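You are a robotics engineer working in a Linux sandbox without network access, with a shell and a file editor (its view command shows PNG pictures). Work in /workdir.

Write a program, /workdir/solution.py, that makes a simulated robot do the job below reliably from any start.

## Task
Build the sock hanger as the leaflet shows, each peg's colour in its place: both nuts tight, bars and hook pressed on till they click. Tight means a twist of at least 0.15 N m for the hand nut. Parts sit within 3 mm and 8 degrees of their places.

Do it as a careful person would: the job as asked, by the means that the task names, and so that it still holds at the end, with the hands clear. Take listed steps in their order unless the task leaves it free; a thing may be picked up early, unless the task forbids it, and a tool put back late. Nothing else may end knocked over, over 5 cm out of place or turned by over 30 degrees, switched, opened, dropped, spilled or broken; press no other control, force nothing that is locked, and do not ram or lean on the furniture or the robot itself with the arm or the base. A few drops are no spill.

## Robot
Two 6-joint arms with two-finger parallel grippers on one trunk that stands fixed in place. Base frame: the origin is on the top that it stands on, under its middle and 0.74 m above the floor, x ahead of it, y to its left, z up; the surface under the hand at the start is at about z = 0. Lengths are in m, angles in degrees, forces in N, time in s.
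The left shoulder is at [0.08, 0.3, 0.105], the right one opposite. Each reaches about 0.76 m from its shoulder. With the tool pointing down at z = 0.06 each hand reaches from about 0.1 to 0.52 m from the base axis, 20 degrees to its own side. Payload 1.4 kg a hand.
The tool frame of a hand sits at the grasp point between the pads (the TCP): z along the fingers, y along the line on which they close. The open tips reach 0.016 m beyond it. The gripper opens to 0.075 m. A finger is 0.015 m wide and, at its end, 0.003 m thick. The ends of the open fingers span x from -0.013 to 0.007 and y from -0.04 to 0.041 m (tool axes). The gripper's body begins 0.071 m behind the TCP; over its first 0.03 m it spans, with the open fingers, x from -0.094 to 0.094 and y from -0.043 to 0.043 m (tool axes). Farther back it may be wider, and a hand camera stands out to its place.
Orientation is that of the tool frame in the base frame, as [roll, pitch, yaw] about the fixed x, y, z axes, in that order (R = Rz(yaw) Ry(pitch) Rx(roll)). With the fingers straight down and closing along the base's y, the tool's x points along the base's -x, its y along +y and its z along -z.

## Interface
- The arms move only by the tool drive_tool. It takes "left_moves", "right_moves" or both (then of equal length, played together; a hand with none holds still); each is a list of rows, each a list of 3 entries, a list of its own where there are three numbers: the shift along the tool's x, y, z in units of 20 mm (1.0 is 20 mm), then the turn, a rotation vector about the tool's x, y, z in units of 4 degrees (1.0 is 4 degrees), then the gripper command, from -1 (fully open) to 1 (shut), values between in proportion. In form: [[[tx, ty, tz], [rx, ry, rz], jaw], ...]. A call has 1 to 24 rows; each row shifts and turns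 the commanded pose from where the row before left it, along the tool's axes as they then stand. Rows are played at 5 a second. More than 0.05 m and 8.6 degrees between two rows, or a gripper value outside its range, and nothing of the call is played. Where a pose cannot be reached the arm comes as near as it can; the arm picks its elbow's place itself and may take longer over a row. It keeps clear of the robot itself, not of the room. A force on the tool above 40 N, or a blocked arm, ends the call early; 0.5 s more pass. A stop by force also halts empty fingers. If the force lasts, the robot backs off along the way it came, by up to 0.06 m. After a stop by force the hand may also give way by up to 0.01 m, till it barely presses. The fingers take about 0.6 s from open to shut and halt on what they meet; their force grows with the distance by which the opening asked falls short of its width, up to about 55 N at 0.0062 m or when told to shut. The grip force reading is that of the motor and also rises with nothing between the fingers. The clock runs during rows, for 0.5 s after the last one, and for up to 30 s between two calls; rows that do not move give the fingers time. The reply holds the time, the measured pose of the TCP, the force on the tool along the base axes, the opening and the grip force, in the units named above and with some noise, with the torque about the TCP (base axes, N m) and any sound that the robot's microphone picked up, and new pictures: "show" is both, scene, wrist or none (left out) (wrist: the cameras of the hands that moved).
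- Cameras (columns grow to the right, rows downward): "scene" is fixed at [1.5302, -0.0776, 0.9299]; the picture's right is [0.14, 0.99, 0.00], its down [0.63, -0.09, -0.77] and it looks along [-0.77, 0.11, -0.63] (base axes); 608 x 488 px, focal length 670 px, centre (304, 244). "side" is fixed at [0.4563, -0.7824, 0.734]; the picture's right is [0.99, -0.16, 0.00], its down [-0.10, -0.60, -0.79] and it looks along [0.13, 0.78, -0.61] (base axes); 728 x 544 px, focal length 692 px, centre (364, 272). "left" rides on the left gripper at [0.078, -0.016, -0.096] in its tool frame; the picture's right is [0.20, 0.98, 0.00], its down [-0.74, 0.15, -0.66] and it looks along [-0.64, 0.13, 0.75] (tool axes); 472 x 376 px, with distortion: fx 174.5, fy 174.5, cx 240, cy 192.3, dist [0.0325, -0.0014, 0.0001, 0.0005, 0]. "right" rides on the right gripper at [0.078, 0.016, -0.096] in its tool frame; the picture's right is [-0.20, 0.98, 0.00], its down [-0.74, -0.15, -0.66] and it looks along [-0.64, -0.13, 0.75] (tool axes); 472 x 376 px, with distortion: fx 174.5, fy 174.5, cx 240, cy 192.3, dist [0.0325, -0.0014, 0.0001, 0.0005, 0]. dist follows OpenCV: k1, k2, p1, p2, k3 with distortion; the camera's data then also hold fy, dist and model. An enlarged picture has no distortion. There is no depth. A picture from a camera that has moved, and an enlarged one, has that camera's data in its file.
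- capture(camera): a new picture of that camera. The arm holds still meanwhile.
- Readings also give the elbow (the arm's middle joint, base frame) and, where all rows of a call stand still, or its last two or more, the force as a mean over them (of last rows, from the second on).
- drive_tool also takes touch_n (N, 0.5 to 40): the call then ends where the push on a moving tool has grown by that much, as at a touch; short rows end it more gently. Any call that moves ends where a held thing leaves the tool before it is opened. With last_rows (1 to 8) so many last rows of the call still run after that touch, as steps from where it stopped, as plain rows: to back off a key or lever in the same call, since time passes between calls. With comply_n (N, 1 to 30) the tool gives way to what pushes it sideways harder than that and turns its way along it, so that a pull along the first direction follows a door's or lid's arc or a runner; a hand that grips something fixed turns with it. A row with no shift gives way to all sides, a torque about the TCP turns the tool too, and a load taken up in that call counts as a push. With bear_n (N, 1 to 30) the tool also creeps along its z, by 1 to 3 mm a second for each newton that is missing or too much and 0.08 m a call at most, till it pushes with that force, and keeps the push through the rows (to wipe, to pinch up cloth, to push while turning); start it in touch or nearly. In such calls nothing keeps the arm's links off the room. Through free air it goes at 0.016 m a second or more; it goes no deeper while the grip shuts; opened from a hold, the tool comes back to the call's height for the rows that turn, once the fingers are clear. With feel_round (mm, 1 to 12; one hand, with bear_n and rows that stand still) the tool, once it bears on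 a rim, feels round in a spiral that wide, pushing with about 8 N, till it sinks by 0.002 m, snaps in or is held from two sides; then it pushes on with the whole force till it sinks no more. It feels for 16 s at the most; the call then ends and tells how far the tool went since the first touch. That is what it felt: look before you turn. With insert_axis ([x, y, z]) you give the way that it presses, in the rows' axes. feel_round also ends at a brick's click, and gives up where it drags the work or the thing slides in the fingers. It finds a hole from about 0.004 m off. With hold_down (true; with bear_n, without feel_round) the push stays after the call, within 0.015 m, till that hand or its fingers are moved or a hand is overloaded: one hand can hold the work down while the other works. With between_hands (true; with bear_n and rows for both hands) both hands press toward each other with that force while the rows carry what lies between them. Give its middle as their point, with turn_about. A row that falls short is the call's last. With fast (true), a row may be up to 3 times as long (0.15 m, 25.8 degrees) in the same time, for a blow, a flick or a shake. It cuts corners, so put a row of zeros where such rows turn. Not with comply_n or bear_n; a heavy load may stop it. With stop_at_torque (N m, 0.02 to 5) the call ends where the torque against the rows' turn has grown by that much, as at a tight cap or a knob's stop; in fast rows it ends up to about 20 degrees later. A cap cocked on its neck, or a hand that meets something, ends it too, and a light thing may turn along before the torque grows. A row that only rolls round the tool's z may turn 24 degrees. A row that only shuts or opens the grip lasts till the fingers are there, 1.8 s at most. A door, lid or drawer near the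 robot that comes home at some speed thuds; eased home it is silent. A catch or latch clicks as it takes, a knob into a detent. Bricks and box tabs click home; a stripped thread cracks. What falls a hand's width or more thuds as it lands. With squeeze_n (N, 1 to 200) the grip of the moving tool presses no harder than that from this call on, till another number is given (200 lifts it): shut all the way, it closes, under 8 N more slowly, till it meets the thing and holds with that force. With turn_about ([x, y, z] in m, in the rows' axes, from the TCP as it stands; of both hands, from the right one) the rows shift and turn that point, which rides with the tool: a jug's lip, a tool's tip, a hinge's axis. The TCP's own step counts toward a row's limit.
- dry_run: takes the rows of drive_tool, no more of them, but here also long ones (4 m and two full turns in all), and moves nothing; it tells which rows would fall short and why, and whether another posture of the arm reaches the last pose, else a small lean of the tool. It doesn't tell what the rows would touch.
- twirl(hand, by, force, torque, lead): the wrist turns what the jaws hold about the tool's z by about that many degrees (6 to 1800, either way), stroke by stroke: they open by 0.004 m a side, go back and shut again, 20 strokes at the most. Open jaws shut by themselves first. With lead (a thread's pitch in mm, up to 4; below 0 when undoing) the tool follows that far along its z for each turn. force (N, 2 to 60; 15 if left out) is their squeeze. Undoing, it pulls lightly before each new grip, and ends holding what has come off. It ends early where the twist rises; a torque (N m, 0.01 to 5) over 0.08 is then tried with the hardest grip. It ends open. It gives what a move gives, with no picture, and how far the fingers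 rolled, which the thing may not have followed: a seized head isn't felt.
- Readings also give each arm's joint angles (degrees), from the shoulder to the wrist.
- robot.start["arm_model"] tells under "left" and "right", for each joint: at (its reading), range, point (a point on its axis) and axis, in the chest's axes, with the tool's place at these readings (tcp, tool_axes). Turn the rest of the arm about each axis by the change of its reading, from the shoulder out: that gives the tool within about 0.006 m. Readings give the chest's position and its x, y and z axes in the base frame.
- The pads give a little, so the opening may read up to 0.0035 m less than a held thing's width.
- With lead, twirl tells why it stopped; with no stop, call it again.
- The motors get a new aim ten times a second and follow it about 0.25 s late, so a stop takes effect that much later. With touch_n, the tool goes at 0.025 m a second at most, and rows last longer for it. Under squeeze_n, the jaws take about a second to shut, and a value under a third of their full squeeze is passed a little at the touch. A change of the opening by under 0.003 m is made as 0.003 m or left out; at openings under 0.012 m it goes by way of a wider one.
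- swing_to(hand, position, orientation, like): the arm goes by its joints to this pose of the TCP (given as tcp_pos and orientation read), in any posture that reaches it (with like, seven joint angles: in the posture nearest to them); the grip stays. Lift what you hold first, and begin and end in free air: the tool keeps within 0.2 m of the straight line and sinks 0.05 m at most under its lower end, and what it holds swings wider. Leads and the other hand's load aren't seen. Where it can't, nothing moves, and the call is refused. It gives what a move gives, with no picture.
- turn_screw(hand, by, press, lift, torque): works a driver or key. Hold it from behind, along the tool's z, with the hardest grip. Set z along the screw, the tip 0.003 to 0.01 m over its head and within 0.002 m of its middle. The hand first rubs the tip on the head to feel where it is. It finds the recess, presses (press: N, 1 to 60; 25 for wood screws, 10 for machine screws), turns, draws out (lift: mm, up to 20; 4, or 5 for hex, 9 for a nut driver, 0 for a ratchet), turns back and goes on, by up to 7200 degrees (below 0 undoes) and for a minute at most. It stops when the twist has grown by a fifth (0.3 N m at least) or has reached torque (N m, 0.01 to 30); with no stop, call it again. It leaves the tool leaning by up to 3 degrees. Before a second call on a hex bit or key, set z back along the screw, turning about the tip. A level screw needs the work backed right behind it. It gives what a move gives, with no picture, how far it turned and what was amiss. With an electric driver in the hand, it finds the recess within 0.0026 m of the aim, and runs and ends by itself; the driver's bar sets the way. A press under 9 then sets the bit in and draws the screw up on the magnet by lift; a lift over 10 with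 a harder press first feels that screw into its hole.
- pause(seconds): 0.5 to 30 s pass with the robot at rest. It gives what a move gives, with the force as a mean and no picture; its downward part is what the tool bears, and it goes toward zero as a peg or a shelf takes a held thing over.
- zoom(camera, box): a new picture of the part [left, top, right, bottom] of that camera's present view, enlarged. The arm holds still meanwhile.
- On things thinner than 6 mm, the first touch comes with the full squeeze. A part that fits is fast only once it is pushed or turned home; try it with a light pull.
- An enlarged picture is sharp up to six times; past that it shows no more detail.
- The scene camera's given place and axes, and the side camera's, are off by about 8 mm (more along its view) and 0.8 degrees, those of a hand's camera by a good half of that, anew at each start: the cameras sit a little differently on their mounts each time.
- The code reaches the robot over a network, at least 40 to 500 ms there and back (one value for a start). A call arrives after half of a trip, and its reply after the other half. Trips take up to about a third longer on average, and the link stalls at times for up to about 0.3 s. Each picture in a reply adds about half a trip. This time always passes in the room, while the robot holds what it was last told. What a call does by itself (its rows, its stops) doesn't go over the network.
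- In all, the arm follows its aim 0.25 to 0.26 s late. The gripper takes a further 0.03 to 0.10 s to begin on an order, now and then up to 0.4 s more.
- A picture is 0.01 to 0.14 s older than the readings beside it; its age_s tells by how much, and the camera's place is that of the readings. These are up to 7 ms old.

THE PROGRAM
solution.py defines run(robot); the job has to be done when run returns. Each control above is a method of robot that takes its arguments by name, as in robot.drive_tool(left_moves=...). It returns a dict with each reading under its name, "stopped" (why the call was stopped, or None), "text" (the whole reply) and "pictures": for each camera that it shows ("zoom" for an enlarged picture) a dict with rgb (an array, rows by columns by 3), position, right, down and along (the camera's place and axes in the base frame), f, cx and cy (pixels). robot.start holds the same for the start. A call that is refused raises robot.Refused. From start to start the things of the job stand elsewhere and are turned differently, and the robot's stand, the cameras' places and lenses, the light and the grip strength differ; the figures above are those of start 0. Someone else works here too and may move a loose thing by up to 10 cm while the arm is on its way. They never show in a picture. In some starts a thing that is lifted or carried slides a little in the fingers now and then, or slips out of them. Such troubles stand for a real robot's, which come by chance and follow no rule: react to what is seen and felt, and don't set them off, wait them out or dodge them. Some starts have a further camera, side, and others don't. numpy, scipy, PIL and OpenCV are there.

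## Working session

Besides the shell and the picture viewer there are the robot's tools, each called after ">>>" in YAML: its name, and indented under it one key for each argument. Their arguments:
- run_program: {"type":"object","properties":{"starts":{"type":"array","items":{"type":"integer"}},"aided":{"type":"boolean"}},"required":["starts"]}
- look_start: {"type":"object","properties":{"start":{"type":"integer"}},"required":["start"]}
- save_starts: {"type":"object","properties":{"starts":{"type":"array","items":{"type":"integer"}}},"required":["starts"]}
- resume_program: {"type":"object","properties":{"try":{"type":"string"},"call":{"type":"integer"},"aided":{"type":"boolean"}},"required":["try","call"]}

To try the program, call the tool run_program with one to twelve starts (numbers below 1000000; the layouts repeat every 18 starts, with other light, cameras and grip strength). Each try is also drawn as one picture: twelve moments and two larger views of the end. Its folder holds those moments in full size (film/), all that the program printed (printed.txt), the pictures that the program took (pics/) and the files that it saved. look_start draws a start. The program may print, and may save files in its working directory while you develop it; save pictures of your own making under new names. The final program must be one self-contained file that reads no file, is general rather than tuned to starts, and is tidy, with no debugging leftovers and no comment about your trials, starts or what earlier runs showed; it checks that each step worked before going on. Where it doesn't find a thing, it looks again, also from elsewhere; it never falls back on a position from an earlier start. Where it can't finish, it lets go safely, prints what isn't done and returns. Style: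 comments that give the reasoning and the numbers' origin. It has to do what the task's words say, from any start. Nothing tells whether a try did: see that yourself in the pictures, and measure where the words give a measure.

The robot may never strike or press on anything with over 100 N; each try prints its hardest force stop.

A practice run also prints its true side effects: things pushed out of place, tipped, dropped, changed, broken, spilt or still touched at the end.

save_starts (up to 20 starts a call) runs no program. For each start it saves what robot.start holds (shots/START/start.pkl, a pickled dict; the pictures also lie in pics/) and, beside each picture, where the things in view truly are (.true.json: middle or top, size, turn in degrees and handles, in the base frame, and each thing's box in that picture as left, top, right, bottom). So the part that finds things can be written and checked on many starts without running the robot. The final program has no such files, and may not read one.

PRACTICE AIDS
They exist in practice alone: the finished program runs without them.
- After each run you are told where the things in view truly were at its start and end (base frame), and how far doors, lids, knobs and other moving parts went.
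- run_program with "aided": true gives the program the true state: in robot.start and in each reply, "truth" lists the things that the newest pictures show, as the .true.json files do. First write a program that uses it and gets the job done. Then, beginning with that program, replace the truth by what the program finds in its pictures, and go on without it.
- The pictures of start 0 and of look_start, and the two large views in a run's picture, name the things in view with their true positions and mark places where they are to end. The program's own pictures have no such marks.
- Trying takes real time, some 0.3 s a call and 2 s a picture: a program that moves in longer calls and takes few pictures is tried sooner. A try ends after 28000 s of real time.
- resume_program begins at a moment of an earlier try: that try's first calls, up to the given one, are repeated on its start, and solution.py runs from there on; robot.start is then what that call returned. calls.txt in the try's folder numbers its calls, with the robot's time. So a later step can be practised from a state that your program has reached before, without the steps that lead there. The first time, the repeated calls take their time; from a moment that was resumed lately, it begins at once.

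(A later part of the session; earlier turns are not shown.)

>>> run_program:
  starts: [142,124,127,29,4,44,141,133]
  aided: true

```text
start 142: the program ran to its end; ended at 729 s after 491 calls; force stops 2, the hardest at 40 N; side effects: none; picture: runs/065_start142/film.png
truly, at the start (base frame, m): hanging peg middle [0.387, 0.187, 0.055], turned 135.0 degrees; hanging peg middle [0.29, 0.089, 0.055], turned 135.0 degrees; hanging peg middle [0.324, 0.185, 0.055], turned 135.0 degrees; hanging peg middle [0.42, 0.219, 0.055], turned 135.0 degrees; hanging peg middle [0.322, 0.122, 0.055], turned 135.0 degrees; hanging peg middle [0.356, 0.218, 0.055], turned 135.0 degrees; hanging peg middle [0.259, 0.12, 0.055], turned 135.0 degrees; hanging peg middle [0.355, 0.154, 0.055], turned 135.0 degrees; hanging peg middle [0.389, 0.25, 0.055], turned 135.0 degrees; hanging peg middle [0.291, 0.153, 0.055], turned 135.0 degrees; hanger post middle [0.318, 0.269, 0.038], turned -135.0 degrees; cross bar middle [0.761, -0.252, 0.027], turned 135.0 degrees; cross bar middle [0.732, -0.223, 0.027], turned 135.0 degrees; cross bar middle [0.703, -0.194, 0.027], turned 135.0 degrees; cross bar middle [0.674, -0.165, 0.027], turned 135.0 degrees; hand nut middle [0.608, 0.042, 0.019], turned 135.0 degrees
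truly, at the end (base frame, m): hanging peg middle [0.385, 0.184, 0.055], turned 135.0 degrees; hanging peg middle [0.288, 0.087, 0.055], turned 134.0 degrees; hanging peg middle [0.323, 0.184, 0.055], turned 135.0 degrees; hanging peg middle [0.419, 0.217, 0.055], turned 135.0 degrees; hanging peg middle [0.32, 0.12, 0.055], turned 134.0 degrees; hanging peg middle [0.355, 0.217, 0.055], turned 135.0 degrees; hanging peg middle [0.257, 0.12, 0.055], turned 135.0 degrees; hanging peg middle [0.353, 0.152, 0.055], turned 135.0 degrees; hanging peg middle [0.388, 0.249, 0.055], turned 135.0 degrees; hanging peg middle [0.29, 0.152, 0.055], turned 135.0 degrees; hanger post middle [0.318, 0.267, 0.038], turned -135.0 degrees; cross bar middle [0.607, -0.107, 0.095], turned 135.0 degrees; cross bar middle [0.569, -0.067, 0.095], turned 134.0 degrees; cross bar middle [0.456, 0.046, 0.095], turned 134.0 degrees; cross bar middle [0.418, 0.086, 0.095], turned 134.0 degrees; hand nut middle [0.605, 0.039, 0.019], turned 135.0 degrees
[491 723s] summary 0 troubles 6 snaps 2 pops

start 124: the program ran to its end; ended at 531 s after 531 calls; force stops 2, the hardest at 40 N; side effects: none; picture: runs/065_start124/film.png
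truly, at the start (base frame, m): hanging peg middle [0.387, 0.187, 0.055], turned 135.0 degrees; hanging peg middle [0.29, 0.089, 0.055], turned 135.0 degrees; hanging peg middle [0.324, 0.185, 0.055], turned 135.0 degrees; hanging peg middle [0.42, 0.219, 0.055], turned 135.0 degrees; hanging peg middle [0.322, 0.122, 0.055], turned 135.0 degrees; hanging peg middle [0.356, 0.218, 0.055], turned 135.0 degrees; hanging peg middle [0.259, 0.12, 0.055], turned 135.0 degrees; hanging peg middle [0.355, 0.154, 0.055], turned 135.0 degrees; hanging peg middle [0.389, 0.25, 0.055], turned 135.0 degrees; hanging peg middle [0.291, 0.153, 0.055], turned 135.0 degrees; hanger post middle [0.318, 0.269, 0.038], turned -135.0 degrees; cross bar middle [0.761, -0.252, 0.027], turned 135.0 degrees; cross bar middle [0.732, -0.223, 0.027], turned 135.0 degrees; cross bar middle [0.703, -0.194, 0.027], turned 135.0 degrees; cross bar middle [0.674, -0.165, 0.027], turned 135.0 degrees; hand nut middle [0.608, 0.042, 0.019], turned 135.0 degrees
truly, at the end (base frame, m): hanging peg middle [0.386, 0.185, 0.055], turned 134.0 degrees; hanging peg middle [0.288, 0.089, 0.055], turned 134.0 degrees; hanging peg middle [0.323, 0.185, 0.055], turned 134.0 degrees; hanging peg middle [0.419, 0.218, 0.055], turned 134.0 degrees; hanging peg middle [0.321, 0.12, 0.055], turned 134.0 degrees; hanging peg middle [0.355, 0.217, 0.055], turned 134.0 degrees; hanging peg middle [0.258, 0.119, 0.055], turned 134.0 degrees; hanging peg middle [0.353, 0.153, 0.055], turned 134.0 degrees; hanging peg middle [0.388, 0.249, 0.055], turned 134.0 degrees; hanging peg middle [0.29, 0.152, 0.055], turned 134.0 degrees; hanger post middle [0.318, 0.267, 0.038], turned -135.0 degrees; cross bar middle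 [0.608, -0.107, 0.095], turned 135.0 degrees; cross bar middle [0.569, -0.068, 0.095], turned 135.0 degrees; cross bar middle [0.457, 0.046, 0.095], turned 134.0 degrees; cross bar middle [0.418, 0.085, 0.095], turned 135.0 degrees; hand nut middle [0.605, 0.04, 0.019], turned 135.0 degrees
[531 530s] summary 0 troubles 6 snaps 2 pops

start 127: the program ran to its end; ended at 3987 s after 977 calls; force stops 0; side effects: none; picture: runs/065_start127/film.png
truly, at the start (base frame, m): hanging peg middle [0.387, 0.187, 0.055], turned 135.0 degrees; hanging peg middle [0.29, 0.089, 0.055], turned 135.0 degrees; hanging peg middle [0.324, 0.185, 0.055], turned 135.0 degrees; hanging peg middle [0.42, 0.219, 0.055], turned 135.0 degrees; hanging peg middle [0.322, 0.122, 0.055], turned 135.0 degrees; hanging peg middle [0.356, 0.218, 0.055], turned 135.0 degrees; hanging peg middle [0.259, 0.12, 0.055], turned 135.0 degrees; hanging peg middle [0.355, 0.154, 0.055], turned 135.0 degrees; hanging peg middle [0.389, 0.25, 0.055], turned 135.0 degrees; hanging peg middle [0.291, 0.153, 0.055], turned 135.0 degrees; hanger post middle [0.318, 0.269, 0.038], turned -135.0 degrees; cross bar middle [0.761, -0.252, 0.027], turned 135.0 degrees; cross bar middle [0.732, -0.223, 0.027], turned 135.0 degrees; cross bar middle [0.703, -0.194, 0.027], turned 135.0 degrees; cross bar middle [0.674, -0.165, 0.027], turned 135.0 degrees; hand nut middle [0.608, 0.042, 0.019], turned 135.0 degrees
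truly, at the end (base frame, m): hanging peg middle [0.388, 0.187, 0.055], turned 135.0 degrees; hanging peg middle [0.291, 0.089, 0.055], turned 135.0 degrees; hanging peg middle [0.325, 0.185, 0.055], turned 135.0 degrees; hanging peg middle [0.421, 0.219, 0.055], turned 135.0 degrees; hanging peg middle [0.323, 0.121, 0.055], turned 135.0 degrees; hanging peg middle [0.357, 0.218, 0.055], turned 135.0 degrees; hanging peg middle [0.26, 0.12, 0.055], turned 135.0 degrees; hanging peg middle [0.356, 0.154, 0.055], turned 135.0 degrees; hanging peg middle [0.39, 0.25, 0.055], turned 135.0 degrees; hanging peg middle [0.292, 0.153, 0.055], turned 135.0 degrees; hanger post middle [0.318, 0.269, 0.038], turned -135.0 degrees; cross bar middle [0.572, -0.131, 0.07], turned 142.0 degrees; cross bar middle [0.575, -0.062, 0.097], turned 136.0 degrees; cross bar middle [0.461, 0.051, 0.097], turned 135.0 degrees; cross bar middle [0.423, 0.089, 0.097], turned 135.0 degrees; hand nut middle [0.608, 0.043, 0.019], turned 135.0 degrees
Trying again, as the bar is not where it was left.
Trying again, as the bar is not where it was.
Trying again, as the bar is not where it was.
Trying again, as the bar is not where it was.
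Trying again, as the bar is not where it was.
Trying again, as the bar is not where it was.
Trying again, as the bar is not where it was.
Trying again, as the bar is not where it was.
Trying again, as the bar is not where it was.
Trying again, as the bar is not where it was.
Trying again, as the bar is not where it was.
Trying again, as the bar is not where it was.
Trying again, as the bar is not where it was.
Trying again, as the bar is not where it was.
Trying again, as the bar is not where it was.
Trying again, as the bar is not where it was.
Trying again, as the bar is not where it was.
Trying again, as the bar is not where it was.
Trying again, as the bar is not where it was.
Trying again, as the bar is not where it was.
Trying again, as the bar is not where it was.
Trying again, as the bar is not where it was.
Trying again, as the bar is not where it was.
Trying again, as the bar is not where it was.
[977 3963s] Traceback (most recent call last):
  File "solution.py", line 3023, in run
    try: fn(rb)
         ~~^^^^
  File "solution.py", line 3122, in main
    else: stages(c,None,'loose',skip=['staged'])
          ~~~~~~^^^^^^^^^^^^^^^^^^^^^^^^^^^^^^^^
  File "solution.py", line 3105, in stages
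    if n not in skip: t=time.process_time(); f(); checkpoint(c,n); say('cpu',round(time.process_time()-t))
                                             ~^^
  File "solution.py", line 2821, in put_bars
    self.bars = [self.bring(self.named('bar', self.tray), stations(self.spine, places(x, 0, 0), TENON_HEIGHT, [3]))
                 ~~~~~~~~~~^^^^^^^^^^^^^^^^^^^^^^^^^^^^^^^^^^^^^^^^^^^^^^^^^^^^^^^^^^^^^^^^^^^^^^^^^^^^^^^^^^^^^^^^
  File "solution.py", line 2577, in bring
    raise Trouble(f'the {parts[0]} did not get to its place')
<run_path>.Trouble: the bar did not get to its place

start 29: the program ran to its end; ended at 669 s after 523 calls; force stops 1, the hardest at 40 N; side effects: none; picture: runs/065_start29/film.png
truly, at the start (base frame, m): hanging peg middle [0.388, 0.187, 0.055], turned 135.0 degrees; hanging peg middle [0.29, 0.089, 0.055], turned 135.0 degrees; hanging peg middle [0.324, 0.185, 0.055], turned 135.0 degrees; hanging peg middle [0.42, 0.219, 0.055], turned 135.0 degrees; hanging peg middle [0.322, 0.122, 0.055], turned 135.0 degrees; hanging peg middle [0.356, 0.218, 0.055], turned 135.0 degrees; hanging peg middle [0.259, 0.12, 0.055], turned 135.0 degrees; hanging peg middle [0.355, 0.154, 0.055], turned 135.0 degrees; hanging peg middle [0.389, 0.25, 0.055], turned 135.0 degrees; hanging peg middle [0.291, 0.153, 0.055], turned 135.0 degrees; hanger post middle [0.318, 0.269, 0.038], turned -135.0 degrees; cross bar middle [0.761, -0.252, 0.027], turned 135.0 degrees; cross bar middle [0.732, -0.223, 0.027], turned 135.0 degrees; cross bar middle [0.703, -0.194, 0.027], turned 135.0 degrees; cross bar middle [0.674, -0.165, 0.027], turned 135.0 degrees; hand nut middle [0.608, 0.042, 0.019], turned 135.0 degrees
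truly, at the end (base frame, m): hanging peg middle [0.386, 0.184, 0.055], turned 135.0 degrees; hanging peg middle [0.289, 0.087, 0.055], turned 135.0 degrees; hanging peg middle [0.323, 0.183, 0.055], turned 135.0 degrees; hanging peg middle [0.419, 0.217, 0.055], turned 135.0 degrees; hanging peg middle [0.321, 0.12, 0.055], turned 135.0 degrees; hanging peg middle [0.355, 0.216, 0.055], turned 135.0 degrees; hanging peg middle [0.258, 0.118, 0.055], turned 135.0 degrees; hanging peg middle [0.354, 0.152, 0.055], turned 135.0 degrees; hanging peg middle [0.388, 0.247, 0.055], turned 135.0 degrees; hanging peg middle [0.29, 0.151, 0.055], turned 135.0 degrees; hanger post middle [0.318, 0.267, 0.038], turned -135.0 degrees; cross bar middle [0.609, -0.106, 0.095], turned 135.0 degrees; cross bar middle [0.57, -0.067, 0.095], turned 135.0 degrees; cross bar middle [0.458, 0.046, 0.095], turned 135.0 degrees; cross bar middle [0.419, 0.085, 0.095], turned 134.0 degrees; hand nut middle [0.606, 0.04, 0.019], turned 135.0 degrees
[523 665s] summary 0 troubles 6 snaps 2 pops

start 4: the program ran to its end; ended at 823 s after 704 calls; force stops 5, the hardest at 40 N; side effects: none; picture: runs/065_start4/film.png
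truly, at the start (base frame, m): hanging peg middle [0.387, 0.187, 0.055], turned 135.0 degrees; hanging peg middle [0.29, 0.089, 0.055], turned 135.0 degrees; hanging peg middle [0.324, 0.185, 0.055], turned 135.0 degrees; hanging peg middle [0.42, 0.219, 0.055], turned 135.0 degrees; hanging peg middle [0.322, 0.122, 0.055], turned 135.0 degrees; hanging peg middle [0.356, 0.218, 0.055], turned 135.0 degrees; hanging peg middle [0.259, 0.12, 0.055], turned 135.0 degrees; hanging peg middle [0.355, 0.154, 0.055], turned 135.0 degrees; hanging peg middle [0.389, 0.25, 0.055], turned 135.0 degrees; hanging peg middle [0.291, 0.153, 0.055], turned 135.0 degrees; hanger post middle [0.318, 0.269, 0.038], turned -135.0 degrees; cross bar middle [0.761, -0.252, 0.027], turned 135.0 degrees; cross bar middle [0.732, -0.223, 0.027], turned 135.0 degrees; cross bar middle [0.703, -0.194, 0.027], turned 135.0 degrees; cross bar middle [0.674, -0.165, 0.027], turned 135.0 degrees; hand nut middle [0.608, 0.042, 0.019], turned 135.0 degrees
truly, at the end (base frame, m): hanging peg middle [0.375, 0.186, 0.055], turned 134.0 degrees; hanging peg middle [0.274, 0.091, 0.055], turned 133.0 degrees; hanging peg middle [0.311, 0.186, 0.055], turned 133.0 degrees; hanging peg middle [0.408, 0.217, 0.055], turned 133.0 degrees; hanging peg middle [0.308, 0.122, 0.055], turned 133.0 degrees; hanging peg middle [0.344, 0.217, 0.055], turned 133.0 degrees; hanging peg middle [0.244, 0.123, 0.055], turned 133.0 degrees; hanging peg middle [0.341, 0.154, 0.055], turned 133.0 degrees; hanging peg middle [0.378, 0.249, 0.055], turned 133.0 degrees; hanging peg middle [0.277, 0.154, 0.055], turned 133.0 degrees; hanger post middle [0.314, 0.269, 0.038], turned -135.0 degrees; cross bar middle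 [0.589, -0.11, 0.095], turned 134.0 degrees; cross bar middle [0.552, -0.07, 0.095], turned 134.0 degrees; cross bar middle [0.442, 0.046, 0.095], turned 133.0 degrees; cross bar middle [0.404, 0.086, 0.095], turned 134.0 degrees; hand nut middle [0.592, 0.037, 0.019], turned 133.0 degrees
Trying again, as the bar slipped from the fingers.
Trying again, as the bar is not where it was left.
Trying again, as the jaws did not close on the bar.
Trying again, as the right arm can't get at the bar to press it.
[704 820s] summary 4 troubles 8 snaps 4 pops

start 44: the program ran to its end; ended at 750 s after 602 calls; force stops 2, the hardest at 40 N; side effects: none; picture: runs/065_start44/film.png
truly, at the start (base frame, m): hanging peg middle [0.387, 0.187, 0.055], turned 135.0 degrees; hanging peg middle [0.29, 0.089, 0.055], turned 135.0 degrees; hanging peg middle [0.324, 0.185, 0.055], turned 135.0 degrees; hanging peg middle [0.42, 0.219, 0.055], turned 135.0 degrees; hanging peg middle [0.322, 0.122, 0.055], turned 135.0 degrees; hanging peg middle [0.356, 0.218, 0.055], turned 135.0 degrees; hanging peg middle [0.259, 0.12, 0.055], turned 135.0 degrees; hanging peg middle [0.355, 0.154, 0.055], turned 135.0 degrees; hanging peg middle [0.389, 0.25, 0.055], turned 135.0 degrees; hanging peg middle [0.291, 0.153, 0.055], turned 135.0 degrees; hanger post middle [0.318, 0.269, 0.038], turned -135.0 degrees; cross bar middle [0.761, -0.252, 0.027], turned 135.0 degrees; cross bar middle [0.732, -0.223, 0.027], turned 135.0 degrees; cross bar middle [0.703, -0.194, 0.027], turned 135.0 degrees; cross bar middle [0.674, -0.165, 0.027], turned 135.0 degrees; hand nut middle [0.608, 0.042, 0.019], turned 135.0 degrees
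truly, at the end (base frame, m): hanging peg middle [0.383, 0.185, 0.055], turned 134.0 degrees; hanging peg middle [0.285, 0.088, 0.055], turned 134.0 degrees; hanging peg middle [0.319, 0.184, 0.055], turned 134.0 degrees; hanging peg middle [0.416, 0.217, 0.055], turned 134.0 degrees; hanging peg middle [0.317, 0.121, 0.055], turned 134.0 degrees; hanging peg middle [0.352, 0.216, 0.055], turned 134.0 degrees; hanging peg middle [0.253, 0.12, 0.055], turned 134.0 degrees; hanging peg middle [0.35, 0.153, 0.055], turned 134.0 degrees; hanging peg middle [0.385, 0.248, 0.055], turned 135.0 degrees; hanging peg middle [0.287, 0.152, 0.055], turned 134.0 degrees; hanger post middle [0.317, 0.267, 0.038], turned -136.0 degrees; cross bar middle [0.603, -0.109, 0.095], turned 134.0 degrees; cross bar middle [0.565, -0.069, 0.095], turned 134.0 degrees; cross bar middle [0.453, 0.046, 0.095], turned 134.0 degrees; cross bar middle [0.415, 0.085, 0.095], turned 134.0 degrees; hand nut middle [0.601, 0.037, 0.019], turned 135.0 degrees
[602 746s] summary 0 troubles 6 snaps 2 pops

start 141: the program ran to its end; ended at 646 s after 467 calls; force stops 2, the hardest at 40 N; side effects: none; picture: runs/065_start141/film.png
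truly, at the start (base frame, m): hanging peg middle [0.387, 0.187, 0.055], turned 135.0 degrees; hanging peg middle [0.29, 0.089, 0.055], turned 135.0 degrees; hanging peg middle [0.324, 0.185, 0.055], turned 135.0 degrees; hanging peg middle [0.42, 0.219, 0.055], turned 135.0 degrees; hanging peg middle [0.322, 0.122, 0.055], turned 135.0 degrees; hanging peg middle [0.356, 0.218, 0.055], turned 135.0 degrees; hanging peg middle [0.259, 0.12, 0.055], turned 135.0 degrees; hanging peg middle [0.355, 0.154, 0.055], turned 135.0 degrees; hanging peg middle [0.389, 0.25, 0.055], turned 135.0 degrees; hanging peg middle [0.291, 0.153, 0.055], turned 135.0 degrees; hanger post middle [0.318, 0.269, 0.038], turned -135.0 degrees; cross bar middle [0.761, -0.252, 0.027], turned 135.0 degrees; cross bar middle [0.732, -0.223, 0.027], turned 135.0 degrees; cross bar middle [0.703, -0.194, 0.027], turned 135.0 degrees; cross bar middle [0.674, -0.165, 0.027], turned 135.0 degrees; hand nut middle [0.608, 0.042, 0.019], turned 135.0 degrees
truly, at the end (base frame, m): hanging peg middle [0.386, 0.184, 0.055], turned 134.0 degrees; hanging peg middle [0.322, 0.183, 0.055], turned 135.0 degrees; hanging peg middle [0.419, 0.216, 0.055], turned 134.0 degrees; hanging peg middle [0.321, 0.12, 0.055], turned 135.0 degrees; hanging peg middle [0.355, 0.216, 0.055], turned 135.0 degrees; hanging peg middle [0.256, 0.119, 0.055], turned 135.0 degrees; hanging peg middle [0.354, 0.153, 0.055], turned 135.0 degrees; hanging peg middle [0.389, 0.248, 0.055], turned 135.0 degrees; hanging peg middle [0.291, 0.152, 0.055], turned 135.0 degrees; hanger post middle [0.318, 0.268, 0.038], turned -135.0 degrees; cross bar middle [0.608, -0.107, 0.095], turned 134.0 degrees; cross bar middle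 [0.57, -0.068, 0.095], turned 134.0 degrees; cross bar middle [0.458, 0.047, 0.095], turned 134.0 degrees; cross bar middle [0.419, 0.086, 0.095], turned 135.0 degrees; hand nut middle [0.606, 0.04, 0.019], turned 135.0 degrees; hand nut middle [0.564, 0.082, 0.019], turned 135.0 degrees
[467 641s] summary 0 troubles 5 snaps 1 pops

start 133: the program ran to its end; ended at 499 s after 481 calls; force stops 1, the hardest at 40 N; side effects: none; picture: runs/065_start133/film.png
truly, at the start (base frame, m): hanging peg middle [0.387, 0.187, 0.055], turned 135.0 degrees; hanging peg middle [0.29, 0.089, 0.055], turned 135.0 degrees; hanging peg middle [0.324, 0.185, 0.055], turned 135.0 degrees; hanging peg middle [0.42, 0.219, 0.055], turned 135.0 degrees; hanging peg middle [0.322, 0.122, 0.055], turned 135.0 degrees; hanging peg middle [0.356, 0.218, 0.055], turned 135.0 degrees; hanging peg middle [0.259, 0.12, 0.055], turned 135.0 degrees; hanging peg middle [0.355, 0.154, 0.055], turned 135.0 degrees; hanging peg middle [0.389, 0.25, 0.055], turned 135.0 degrees; hanging peg middle [0.291, 0.153, 0.055], turned 135.0 degrees; hanger post middle [0.318, 0.269, 0.038], turned -135.0 degrees; cross bar middle [0.761, -0.252, 0.027], turned 135.0 degrees; cross bar middle [0.732, -0.223, 0.027], turned 135.0 degrees; cross bar middle [0.703, -0.194, 0.027], turned 135.0 degrees; cross bar middle [0.674, -0.165, 0.027], turned 135.0 degrees; hand nut middle [0.608, 0.042, 0.019], turned 135.0 degrees
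truly, at the end (base frame, m): hanging peg middle [0.386, 0.184, 0.055], turned 135.0 degrees; hanging peg middle [0.323, 0.182, 0.055], turned 135.0 degrees; hanging peg middle [0.419, 0.217, 0.055], turned 135.0 degrees; hanging peg middle [0.321, 0.119, 0.055], turned 135.0 degrees; hanging peg middle [0.355, 0.216, 0.055], turned 135.0 degrees; hanging peg middle [0.257, 0.118, 0.055], turned 135.0 degrees; hanging peg middle [0.354, 0.151, 0.055], turned 135.0 degrees; hanging peg middle [0.388, 0.248, 0.055], turned 135.0 degrees; hanging peg middle [0.29, 0.15, 0.055], turned 134.0 degrees; hanger post middle [0.318, 0.267, 0.038], turned -135.0 degrees; cross bar middle [0.609, -0.107, 0.095], turned 135.0 degrees; cross bar middle [0.57, -0.068, 0.095], turned 135.0 degrees; cross bar middle [0.458, 0.046, 0.095], turned 134.0 degrees; cross bar middle [0.419, 0.085, 0.095], turned 135.0 degrees; hand nut middle [0.606, 0.039, 0.019], turned 135.0 degrees; hand nut middle [0.564, 0.082, 0.019], turned 135.0 degrees
[481 496s] summary 0 troubles 6 snaps 2 pops
```

```bash
cd /workdir
for s in 142 124 29 4 44 141 133; do echo == $s; grep -E "TRUTH|TROUBLE" runs/065_start$s/trace.txt | cut -c1-150; done; echo; grep -n "TROUBLE" runs/065_start127/trace.txt | head -3
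```

```text
== 142
[165 287s] TRUTH loose [(-135, 0.096), (-80, 0.096), (80, 0.096), (134, 0.096)] fast [False, False, False, False]
[223 368s] TRUTH pressed [(-136, 0.095), (-80, 0.096), (79, 0.096), (135, 0.095)] fast [True, False, False, True]
[290 460s] TRUTH provoked0 [(-135, 0.096), (-81, 0.096), (79, 0.096), (135, 0.095)] fast [False, False, False, False]
[346 530s] TRUTH recovered0 [(-135, 0.095), (-80, 0.096), (80, 0.096), (135, 0.095)] fast [True, False, False, True]
[416 629s] TRUTH provoked3 [(-134, 0.095), (-80, 0.096), (80, 0.096), (135, 0.095)] fast [True, False, False, True]
[425 634s] TRUTH recovered3 [(-134, 0.095), (-80, 0.096), (80, 0.096), (135, 0.095)] fast [True, False, False, True]
[491 723s] TRUTH end [(-136, 0.095), (-81, 0.095), (79, 0.095), (134, 0.095)] fast [True, True, True, True]
== 124
[168 212s] TRUTH loose [(-135, 0.096), (-80, 0.096), (81, 0.096), (135, 0.096)] fast [False, False, False, False]
[253 289s] TRUTH pressed [(-136, 0.095), (-81, 0.096), (79, 0.096), (134, 0.095)] fast [True, False, False, True]
[319 348s] TRUTH provoked0 [(-136, 0.096), (-81, 0.096), (79, 0.096), (134, 0.095)] fast [False, False, False, False]
[393 408s] TRUTH recovered0 [(-135, 0.095), (-80, 0.096), (80, 0.096), (135, 0.095)] fast [True, False, False, True]
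[458 468s] TRUTH provoked3 [(-135, 0.095), (-80, 0.096), (80, 0.096), (135, 0.095)] fast [True, False, False, True]
[467 470s] TRUTH recovered3 [(-135, 0.095), (-80, 0.096), (80, 0.096), (135, 0.095)] fast [True, False, False, True]
[531 530s] TRUTH end [(-135, 0.095), (-80, 0.095), (80, 0.095), (135, 0.095)] fast [True, True, True, True]
== 29
[195 292s] TRUTH loose [(-135, 0.096), (-80, 0.096), (79, 0.096), (134, 0.096)] fast [False, False, False, False]
[259 367s] TRUTH pressed [(-136, 0.095), (-81, 0.096), (80, 0.096), (134, 0.095)] fast [True, False, False, True]
[316 434s] TRUTH provoked0 [(-135, 0.096), (-80, 0.096), (80, 0.096), (135, 0.095)] fast [False, False, False, False]
[381 505s] TRUTH recovered0 [(-134, 0.095), (-78, 0.096), (81, 0.096), (136, 0.095)] fast [True, False, False, True]
[447 583s] TRUTH provoked3 [(-134, 0.095), (-79, 0.096), (81, 0.096), (136, 0.095)] fast [True, False, False, True]
[456 587s] TRUTH recovered3 [(-134, 0.095), (-79, 0.096), (81, 0.096), (136, 0.095)] fast [True, False, False, True]
[523 665s] TRUTH end [(-134, 0.095), (-79, 0.095), (80, 0.095), (135, 0.095)] fast [True, True, True, True]
== 4
[98 166s] TROUBLE the bar slipped from the fingers
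[138 224s] TROUBLE the bar is not where it was left
[227 319s] TRUTH loose [(-135, 0.096), (-81, 0.096), (80, 0.096), (135, 0.096)] fast [False, False, False, False]
[290 382s] TRUTH pressed [(-136, 0.095), (-81, 0.096), (79, 0.096), (134, 0.095)] fast [True, False, False, True]
[352 446s] TRUTH provoked0 [(-137, 0.095), (-83, 0.098), (77, 0.105), (133, 0.107)] fast [False, False, False, False]
[378 474s] TROUBLE the jaws did not close on the bar
[482 584s] TRUTH recovered0 [(-139, 0.094), (-84, 0.098), (75, 0.105), (131, 0.107)] fast [True, False, False, True]
[547 653s] TRUTH provoked3 [(-144, 0.095), (-89, 0.096), (71, 0.096), (126, 0.096)] fast [False, False, False, False]
[554 656s] TROUBLE the right arm can't get at the bar to press it
[642 753s] TRUTH recovered3 [(-146, 0.095), (-91, 0.096), (69, 0.096), (124, 0.095)] fast [True, False, False, True]
[704 820s] TRUTH end [(-146, 0.095), (-91, 0.095), (69, 0.095), (124, 0.095)] fast [True, True, True, True]
== 44
[173 262s] TRUTH loose [(-135, 0.096), (-80, 0.096), (80, 0.096), (135, 0.096)] fast [False, False, False, False]
[320 429s] TRUTH pressed [(-139, 0.095), (-83, 0.096), (76, 0.096), (132, 0.095)] fast [True, False, False, True]
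[384 504s] TRUTH provoked0 [(-138, 0.096), (-84, 0.096), (76, 0.096), (132, 0.095)] fast [False, False, False, False]
[444 568s] TRUTH recovered0 [(-137, 0.095), (-83, 0.096), (77, 0.096), (133, 0.095)] fast [True, False, False, True]
[515 651s] TRUTH provoked3 [(-138, 0.095), (-83, 0.096), (77, 0.096), (132, 0.095)] fast [True, False, False, True]
[524 655s] TRUTH recovered3 [(-138, 0.095), (-83, 0.096), (77, 0.096), (132, 0.095)] fast [True, False, False, True]
[602 746s] TRUTH end [(-137, 0.095), (-83, 0.095), (78, 0.095), (133, 0.095)] fast [True, True, True, True]
== 141
[172 275s] TRUTH loose [(-135, 0.096), (-81, 0.096), (79, 0.096), (134, 0.096)] fast [False, False, False, False]
[242 361s] TRUTH pressed [(-136, 0.095), (-81, 0.096), (79, 0.096), (134, 0.095)] fast [True, False, False, True]
[306 445s] TRUTH provoked0 [(-136, 0.095), (-81, 0.096), (79, 0.096), (134, 0.095)] fast [True, False, False, True]
[315 450s] TRUTH recovered0 [(-136, 0.095), (-81, 0.096), (79, 0.096), (134, 0.095)] fast [True, False, False, True]
[383 542s] TRUTH provoked3 [(-136, 0.095), (-81, 0.096), (78, 0.096), (134, 0.095)] fast [True, False, False, True]
[392 546s] TRUTH recovered3 [(-136, 0.095), (-81, 0.096), (78, 0.096), (134, 0.095)] fast [True, False, False, True]
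[467 641s] TRUTH end [(-135, 0.095), (-80, 0.095), (81, 0.095), (135, 0.095)] fast [True, True, True, True]
== 133
[170 213s] TRUTH loose [(-134, 0.096), (-80, 0.096), (80, 0.096), (135, 0.096)] fast [False, False, False, False]
[221 261s] TRUTH pressed [(-136, 0.095), (-81, 0.096), (79, 0.096), (134, 0.095)] fast [True, False, False, True]
[282 318s] TRUTH provoked0 [(-134, 0.096), (-80, 0.096), (80, 0.096), (135, 0.095)] fast [False, False, False, False]
[339 365s] TRUTH recovered0 [(-134, 0.095), (-78, 0.096), (81, 0.096), (136, 0.095)] fast [True, False, False, True]
[407 430s] TRUTH provoked3 [(-134, 0.095), (-79, 0.096), (81, 0.096), (136, 0.095)] fast [True, False, False, True]
[416 432s] TRUTH recovered3 [(-134, 0.095), (-79, 0.096), (81, 0.096), (136, 0.095)] fast [True, False, False, True]
[481 496s] TRUTH end [(-134, 0.095), (-79, 0.095), (81, 0.095), (136, 0.095)] fast [True, True, True, True]

239:[190 237s] TROUBLE the bar is not where it was left
625:[225 368s] TROUBLE the bar is not where it was
1131:[264 564s] TROUBLE the bar is not where it was
```

View /workdir/runs/065_start127/film.png

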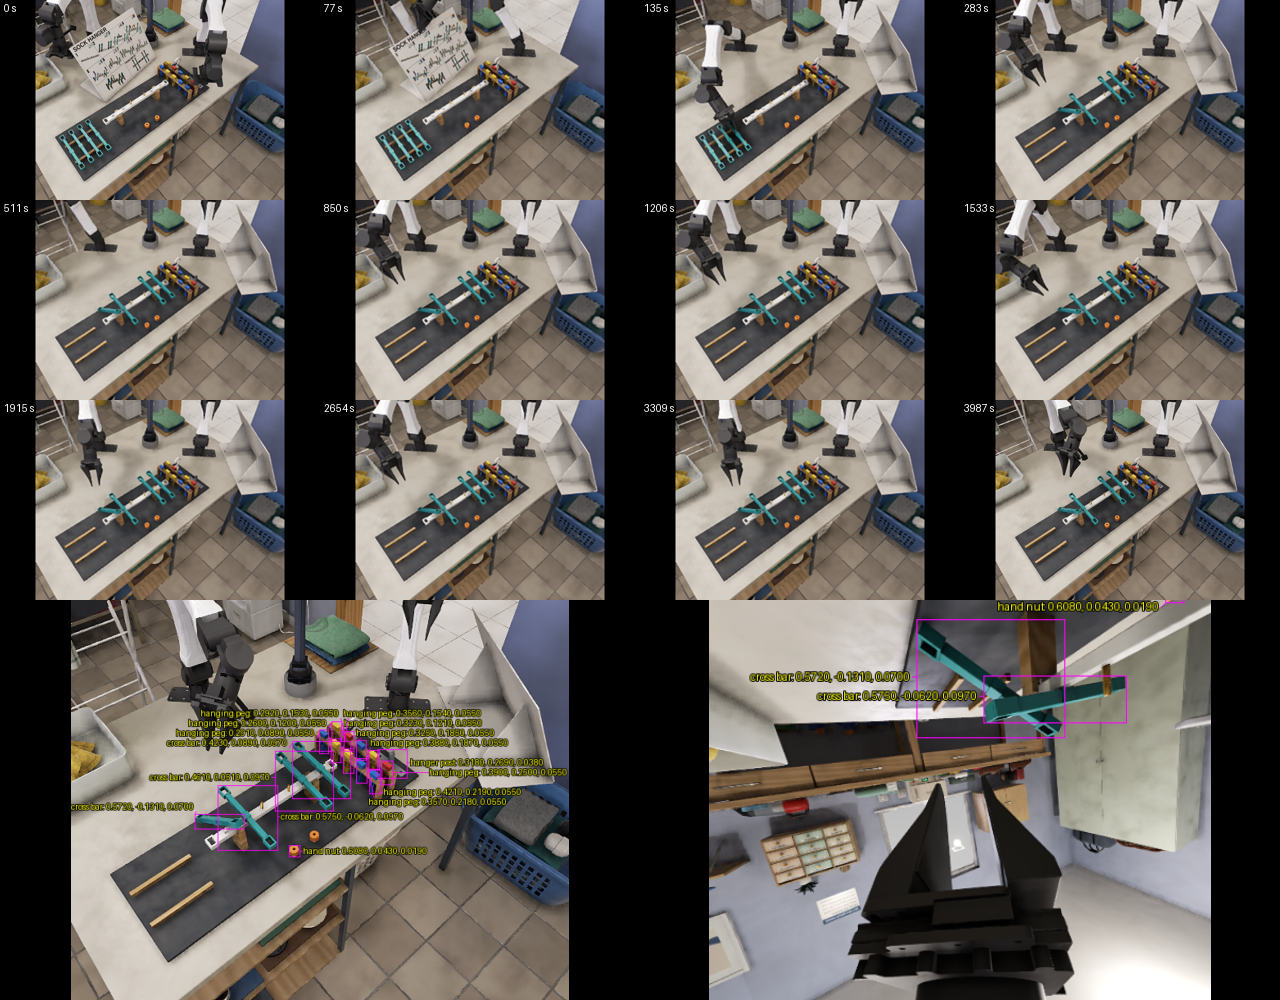

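```bash
cd /workdir; sed -n 195,260p runs/065_start127/trace.txt | cut -c1-210; echo ...; grep -v '\] fit ' runs/065_start127/trace.txt | awk -F'[][ ]' '$2>=190 && $2<=420' | cut -c1-260
```

```text
[112 173s] fit 145 0.93/698 right:0.4,0.2 cam:0.7,0.0 bar:0.6,0.3(0.92/204) spine:0.3,0.1(0.97/310) cpu0.3
[112 173s]   peck 7 seen [-0.5  -0.05 -8.43] [ 0.57 -0.28  0.08] base [-0.01 -0.04 -0.27  0.   -0.04  0.04]
[112 173s]   down [ 0.25  0.06  1.7   0.41 -0.2   0.  ] [-0.8  0.8  0.8]
[116 175s] fit 146 0.89/1112 right:0.6,0.1 cam:1.1,0.0 bar:1.3,1.7(0.86/174) spine:0.2,0.1(0.91/310) cpu0.4
[116 175s] bar [ 0.48  0.13  1.25  1.01 -1.3   0.09] spine [-0.    0.22  0.03  1.09 -0.02 -0.07]
[116 175s] plan bar 7.9 44 [('right', [305.0, 0.0, 20.0], (56, 90), 30), ('right', [80.0, 0.0, 91.0], (57, 90), 86)]
[120 182s] fit 147 0.90/821 right:1.6,0.3 cam:0.4,0.0 bar:0.3,0.5(0.98/157) cpu0.2
[123 185s] fit 148 0.67/155 right:0.9,0.4 cpu0.1
[126 188s]   grip [ 0.51  0.5  -1.5 ]
[133 195s] fit 149 0.86/1501 right:2.9,0.2 cam:0.8,0.0 cam:1.1,0.0 bar:5.1,2.9(0.81/353) spine:0.0,0.6(0.84/625) cpu0.4
[136 197s] fit 150 0.90/954 right:0.8,0.1 cam:0.0,0.0 bar:0.8,0.4(0.82/224) spine:0.2,0.1(0.93/417) cpu0.2
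[136 197s]   over [-0.66  0.47  8.31] aside [0. 0.] roll 0.5 crook 88
[138 199s]   read [ 1.03  1.64 -5.61]
[140 199s] fit 151 0.91/629 right:0.6,0.1 cam:0.8,0.0 bar:1.5,1.0(0.89/212) spine:3.9,0.2(0.93/417) cpu0.2
[140 199s]   peck 10 seen [ 0.56  1.35 -0.08] [-1.59  0.64  0.21] base [ 0.11  0.04 -3.9  -0.18  0.09 -0.03]
[144 200s] fit 152 0.88/1517 right:0.9,0.1 cam:1.0,0.0 cam:0.6,0.0 bar:1.1,0.8(0.80/377) spine:0.5,0.1(0.91/577) cpu0.3
[144 200s]   over [-1.33 -3.71  3.51] aside [-0.34 -0.81] roll 0.4 crook 89
[146 203s]   read [ 0.14  1.72 -5.82]
[149 203s] fit 153 0.87/962 right:0.5,0.1 cam:0.4,0.0 cam:0.2,0.0 bar:1.4,0.8(0.82/375) spine:3.8,0.3(0.91/587) cpu0.2
[149 203s]   peck 10 seen [ 0.36  0.95 -0.62] [-1.47  0.36  0.05] base [ 0.09  0.13 -3.79 -0.29  0.04  0.03]
[150 204s]   over [-0.92 -2.65  1.73] aside [-0.52 -1.29] roll 0.4 crook 88
[151 205s]   read [-0.51  0.54 -5.37]
[154 205s] fit 154 0.86/986 right:0.6,0.1 cam:0.4,0.0 cam:0.3,0.0 bar:1.8,1.1(0.83/372) spine:0.4,0.3(0.88/614) cpu0.3
[154 205s]   peck 7 seen [-0.53 -0.31 -4.93] [-1.32  0.01 -0.14] base [ 0.14  0.04  0.32 -0.24  0.01  0.08]
[155 207s]   read [-0.5  -0.13 -6.78]
[158 207s] fit 155 0.86/989 right:0.2,0.1 cam:0.4,0.0 cam:0.4,0.0 bar:1.8,1.1(0.84/375) spine:0.3,0.2(0.88/614) cpu0.3
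[158 207s]   peck 10 seen [-0.2  -0.23 -6.53] [-1.36  0.2  -0.14] base [ 0.2  -0.06  0.23 -0.19 -0.01 -0.02]
[158 207s]   down [ 0.07 -0.05  2.21 -0.2   0.    0.08] [ 2.5  0.8 -1.7]
[162 210s] fit 156 0.93/903 right:0.5,0.1 cam:0.3,0.0 bar:1.3,2.1(0.94/198) spine:0.7,0.2(0.93/355) cpu0.2
[162 210s] bar [ 0.25 -0.19  1.22  0.19 -1.41  1.61] spine [ 0.76  0.17  0.39  0.23 -0.06 -0.03]
[162 210s] plan bar 12.0 8 [('right', [346.0, -0.0, 20.0], (56, 90), 26), ('right', [136.0, 0.0, 92.0], (56, 90), 74)]
[162 210s] plan bar 12.0 8 [('right', [346.0, -0.0, 20.0], (56, 90), 26), ('right', [136.0, 0.0, 92.0], (56, 90), 74)]
[166 217s] fit 157 0.92/668 right:2.4,0.5 cam:0.5,0.0 bar:0.4,0.1(0.95/168) cpu0.1
[169 220s] fit 158 0.80/107 right:1.0,0.5 cpu0.0
[173 223s]   grip [0.13 0.33 1.  ]
[180 230s] fit 159 0.85/1536 right:7.7,1.2 cam:0.3,0.0 cam:0.3,0.0 bar:3.9,6.9(0.86/327) spine:0.6,2.7(0.84/389) cpu0.4
[183 232s] fit 160 0.83/899 right:6.8,0.8 cam:1.0,0.1 bar:0.9,0.6(0.87/242) spine:1.0,3.8(0.85/269) cpu0.2
[183 232s]   over [-10.27 -11.89  -8.07] aside [0. 0.] roll -6.3 crook 82
[184 234s]   read [ -8.55 -12.31  -9.07]
[186 234s] fit 161 0.90/676 right:2.1,1.0 cam:0.5,0.0 bar:0.5,0.9(0.90/232) spine:1.9,1.4(0.93/269) cpu0.2
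[186 234s]   peck 7 seen [-10.15 -12.17  -8.43] [ 0.18 -2.21  1.49] base [-0.34 -0.18 -1.91 -1.3   0.42 -0.15]
[186 234s]   down [ 8.71 12.01  0.6   1.33 -2.55  1.  ] [-15.4  -6.9   3.5]
[190 237s] fit 162 0.67/1000 right:2.1,0.4 cam:0.7,0.0 bar:4.7,2.5(0.06/198) spine:0.6,0.5(0.80/256) cpu0.2
[190 237s] bar [ 0.87  0.4   4.59 -1.94  0.65  1.36] spine [ 0.55  1.61  1.95 -6.65  0.68 -0.55]
[190 237s] TROUBLE the bar is not where it was left
[194 239s] fit 163 0.93/1924 tray:0.1,0.0(0.95/927) cpu0.5
[194 239s] tray [-0.07 -0.08  0.    0.    0.01  0.02]
[196 239s] fit 164 0.00/0 blue:0.0,0.0(0.00/0) cpu0.0
[196 239s] fit 165 0.00/0 blue:0.0,0.0(0.00/0) cpu0.0
[196 239s] fit 166 0.00/0 blue:0.0,0.0(0.00/0) cpu0.0
[196 239s] fit 167 0.00/0 blue:0.0,0.0(0.00/0) cpu0.0
[196 239s] fit 168 0.00/0 yellow:0.0,0.0(0.00/0) cpu0.0
[196 239s] fit 169 0.00/0 yellow:0.0,0.0(0.00/0) cpu0.0
[196 239s] fit 170 0.00/0 yellow:0.0,0.0(0.00/0) cpu0.0
[196 239s] fit 171 0.00/0 yellow:0.0,0.0(0.00/0) cpu0.0
[196 239s] fit 172 0.00/0 red:0.0,0.0(0.00/0) cpu0.0
[196 239s] fit 173 0.00/0 red:0.0,0.0(0.00/0) cpu0.0
[196 239s] fit 174 0.64/36 nut:0.9,0.4(0.64/36) cpu0.1
[196 239s] fit 175 0.92/49 nut:0.4,0.5(0.92/49) cpu0.0
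[196 239s] fit 176 0.00/0 hook:0.0,0.0(0.00/0) cpu0.0
[196 239s] fit 177 0.00/0 post:0.0,0.0(0.00/0) cpu0.0
[196 239s] strays []
[197 239s] fit 178 0.94/605 cam:0.4,0.0 spine:0.2,0.6(0.96/138) cpu0.1
[198 239s] fit 179 0.81/614 cam:1.6,0.0 spine:0.3,0.6(0.71/89) cpu0.1
[198 239s] fit 180 0.03/169 BAD[0.03, 0.03] bar:1.6,1.1(0.03/169) cpu0.0
[198 239s] fit 181 0.29/168 BAD[0.07, 0.54] bar:2.6,0.2(0.29/168) cpu0.1
...
[190 237s] bar [ 0.87  0.4   4.59 -1.94  0.65  1.36] spine [ 0.55  1.61  1.95 -6.65  0.68 -0.55]
[190 237s] TROUBLE the bar is not where it was left
[194 239s] tray [-0.07 -0.08  0.    0.    0.01  0.02]
[196 239s] strays []
[198 239s] locate bar 0.6 [ 139.88  -75.66   91.36    0.02   -0.01 -164.08]
[201 250s] locate bar 0.59 [117.6  -36.89   8.91  -0.01  -0.01  15.01]
[203 250s] locate bar 0.76 [138.76 -74.74  91.4   -0.01  -0.01  16.78]
[206 282s] locate bar 0.73 [ 138.95  -75.17   91.79    0.02   -0.01 -163.22]
[208 282s] locate bar 0.74 [138.71 -74.63  91.3   -0.01  -0.01  16.81]
[214 329s] locate bar 0.71 [ 138.82  -74.96   91.3     0.02   -0.01 -163.15]
[216 329s] roll [ 0.66  6.3  -7.91  8.44]
[216 329s] plan bar 5.7 82 [('right', [131.0, -75.0, 94.0], (66, 110), 70), ('right', [135.0, 1.0, 92.0], (85, 66), 117)]
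[225 368s] tray [-0.08  0.06  0.    0.    0.01 -0.02]
[225 368s] TROUBLE the bar is not where it was
[229 374s] tray [-0.01 -0.01  0.    0.    0.01  0.  ]
[231 374s] strays []
[233 374s] locate bar 0.57 [ 137.9   -71.16   91.35    0.03   -0.01 -162.82]
[236 387s] locate bar 0.51 [ 113.15    9.8    97.4     0.03   -0.01 -161.66]
[238 387s] locate bar 0.73 [ 138.64  -74.28   91.39    0.03   -0.01 -163.14]
[241 415s] locate bar 0.7 [121.19 -45.74  84.6   -1.83  96.09  22.74]
[243 415s] locate bar 0.72 [ 138.76  -74.71   90.95    0.03   -0.01 -163.  ]
[246 454s] locate bar 0.7 [ 139.23  -76.05   91.26    0.03   -0.01 -162.99]
[248 454s] locate bar 0.72 [ 139.31  -76.47   91.02    0.03   -0.01 -163.01]
[252 515s] locate bar 0.72 [ 139.32  -76.53   91.02    0.03   -0.01 -163.  ]
[254 515s] roll [ 2.07  3.39 -6.45 16.93]
[254 515s] plan bar 8.8 104 [('right', [132.0, -76.0, 98.0], (37, 116), 54), ('right', [135.0, 1.0, 92.0], (86, 37), 117)]
[263 564s] tray [-0.14 -0.1  -0.   -0.    0.01 -0.  ]
[264 564s] TROUBLE the bar is not where it was
[268 571s] tray [ 0.01 -0.   -0.   -0.    0.01  0.  ]
[270 571s] strays []
[272 571s] locate bar 0.4 [128.76   5.37 111.5   31.15 -88.77  22.44]
[276 589s] locate bar 0.44 [118.6  -42.08   8.94  -0.01  -0.04  15.61]
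[278 589s] locate bar 0.67 [ 138.82  -74.36   91.3     0.06   -0.02 -163.08]
[281 620s] locate bar 0.66 [ 138.86  -74.38   91.3     0.06   -0.02 -163.13]
[283 620s] locate bar 0.65 [ 131.96  -52.49   90.27    0.06   -0.02 -162.78]
[288 666s] locate bar 0.67 [ 138.72  -74.02   90.88    0.06   -0.02 -162.96]
[290 666s] locate bar 0.7 [ 138.65  -73.95   90.69    0.06   -0.02 -162.99]
[294 720s] locate bar 0.69 [ 138.95  -74.92   91.      0.06   -0.02 -162.99]
[296 720s] roll [-2.65 16.88 -9.02 16.09]
[296 720s] plan bar 3.8 6 [('right', [144.0, -71.0, 94.0], (66, 110), 66), ('right', [135.0, 1.0, 92.0], (84, 113), 59)]
[300 763s] TROUBLE the bar is not where it was
[304 766s] tray [-0.25 -0.22 -0.    0.    0.01  0.01]
[306 766s] strays []
[308 766s] locate bar 0.54 [ 120.4    -3.86  111.39 -164.35  -47.21   -6.57]
[311 779s] locate bar 0.48 [ 102.6     7.54  107.46 -103.79  -38.23 -103.9 ]
[313 779s] locate bar 0.68 [ 138.79  -74.63   91.57    0.08   -0.02 -163.03]
[316 804s] locate bar 0.66 [ 138.52  -74.05   90.86    0.08   -0.02 -163.02]
[318 804s] locate bar 0.71 [139.33 -76.68  91.25  -0.02  -0.06  16.88]
[321 850s] locate bar 0.69 [ 139.18  -76.18   91.25    0.08   -0.02 -163.08]
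[323 850s] locate bar 0.68 [ 138.91  -75.51   90.62    0.08   -0.02 -163.  ]
[327 907s] locate bar 0.7 [ 138.78  -74.84   90.93    0.08   -0.02 -163.01]
[329 907s] roll [0.01 6.84 1.68 4.09]
[329 907s] plan bar 8.8 34 [('right', [144.0, -70.0, 91.0], (66, 110), 67), ('right', [135.0, 1.0, 92.0], (85, 114), 57)]
[333 953s] TROUBLE the bar is not where it was
[337 955s] tray [ 0.   -0.1  -0.    0.    0.01 -0.01]
[339 955s] strays []
[341 955s] locate bar 0.54 [ 102.25    7.69  107.16 -103.78  -38.24 -103.9 ]
[344 970s] locate bar 0.48 [ 102.38    7.61  107.53 -103.65  -38.41 -103.77]
[346 970s] locate bar 0.68 [ 138.85  -74.74   91.53    0.1    -0.02 -163.08]
[349 1001s] locate bar 0.66 [ 138.92  -74.91   91.53    0.1    -0.02 -163.04]
[351 1001s] locate bar 0.68 [ 138.91  -74.9    91.08    0.1    -0.02 -162.96]
[354 1052s] locate bar 0.67 [ 138.83  -74.65   91.09    0.1    -0.02 -162.94]
[356 1052s] locate bar 0.69 [ 138.55  -74.04   90.61    0.1    -0.03 -162.99]
[360 1118s] locate bar 0.7 [138.78 -74.72  90.92  -0.02  -0.07  16.94]
[362 1118s] roll [ 1.75 11.06 -8.52  4.61]
[362 1118s] plan bar 10.6 110 [('right', [132.0, -76.0, 97.0], (66, 110), 68), ('right', [135.0, 1.0, 92.0], (84, 69), 118)]
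[371 1162s] tray [-0.15 -0.14 -0.    0.    0.01  0.  ]
[372 1162s] TROUBLE the bar is not where it was
[376 1170s] tray [-0.    0.01 -0.    0.    0.01  0.  ]
[378 1170s] strays []
[380 1170s] locate bar 0.57 [ 138.91  -73.54   91.05    0.13   -0.03 -162.54]
[383 1181s] locate bar 0.55 [114.59   1.12  97.52  -0.02  -0.09  19.18]
[385 1181s] locate bar 0.72 [ 138.71  -74.17   91.14    0.13   -0.03 -163.02]
[388 1206s] locate bar 0.69 [ 139.1   -75.43   91.13    0.13   -0.03 -163.02]
[390 1206s] locate bar 0.72 [ 138.77  -74.35   90.75    0.13   -0.03 -162.94]
[393 1242s] locate bar 0.69 [ 139.03  -75.02   91.05    0.13   -0.03 -162.9 ]
[395 1242s] locate bar 0.72 [ 139.41  -76.43   90.87    0.13   -0.03 -162.96]
[399 1300s] locate bar 0.72 [ 138.73  -74.34   90.57    0.13   -0.03 -162.93]
[401 1300s] roll [ 1.75  6.23 -1.25 13.16]
[401 1300s] plan bar 14.3 148 [('right', [131.0, -75.0, 95.0], (36, 115), 55), ('right', [135.0, 1.0, 92.0], (86, 37), 117)]
[410 1346s] tray [-0.14 -0.2  -0.   -0.    0.01  0.  ]
[411 1346s] TROUBLE the bar is not where it was
[415 1354s] tray [-0.    0.   -0.    0.    0.01  0.  ]
[417 1354s] strays []
[419 1354s] locate bar 0.42 [ 113.18  -38.36   18.85 -119.13  -18.31 -123.19]
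```

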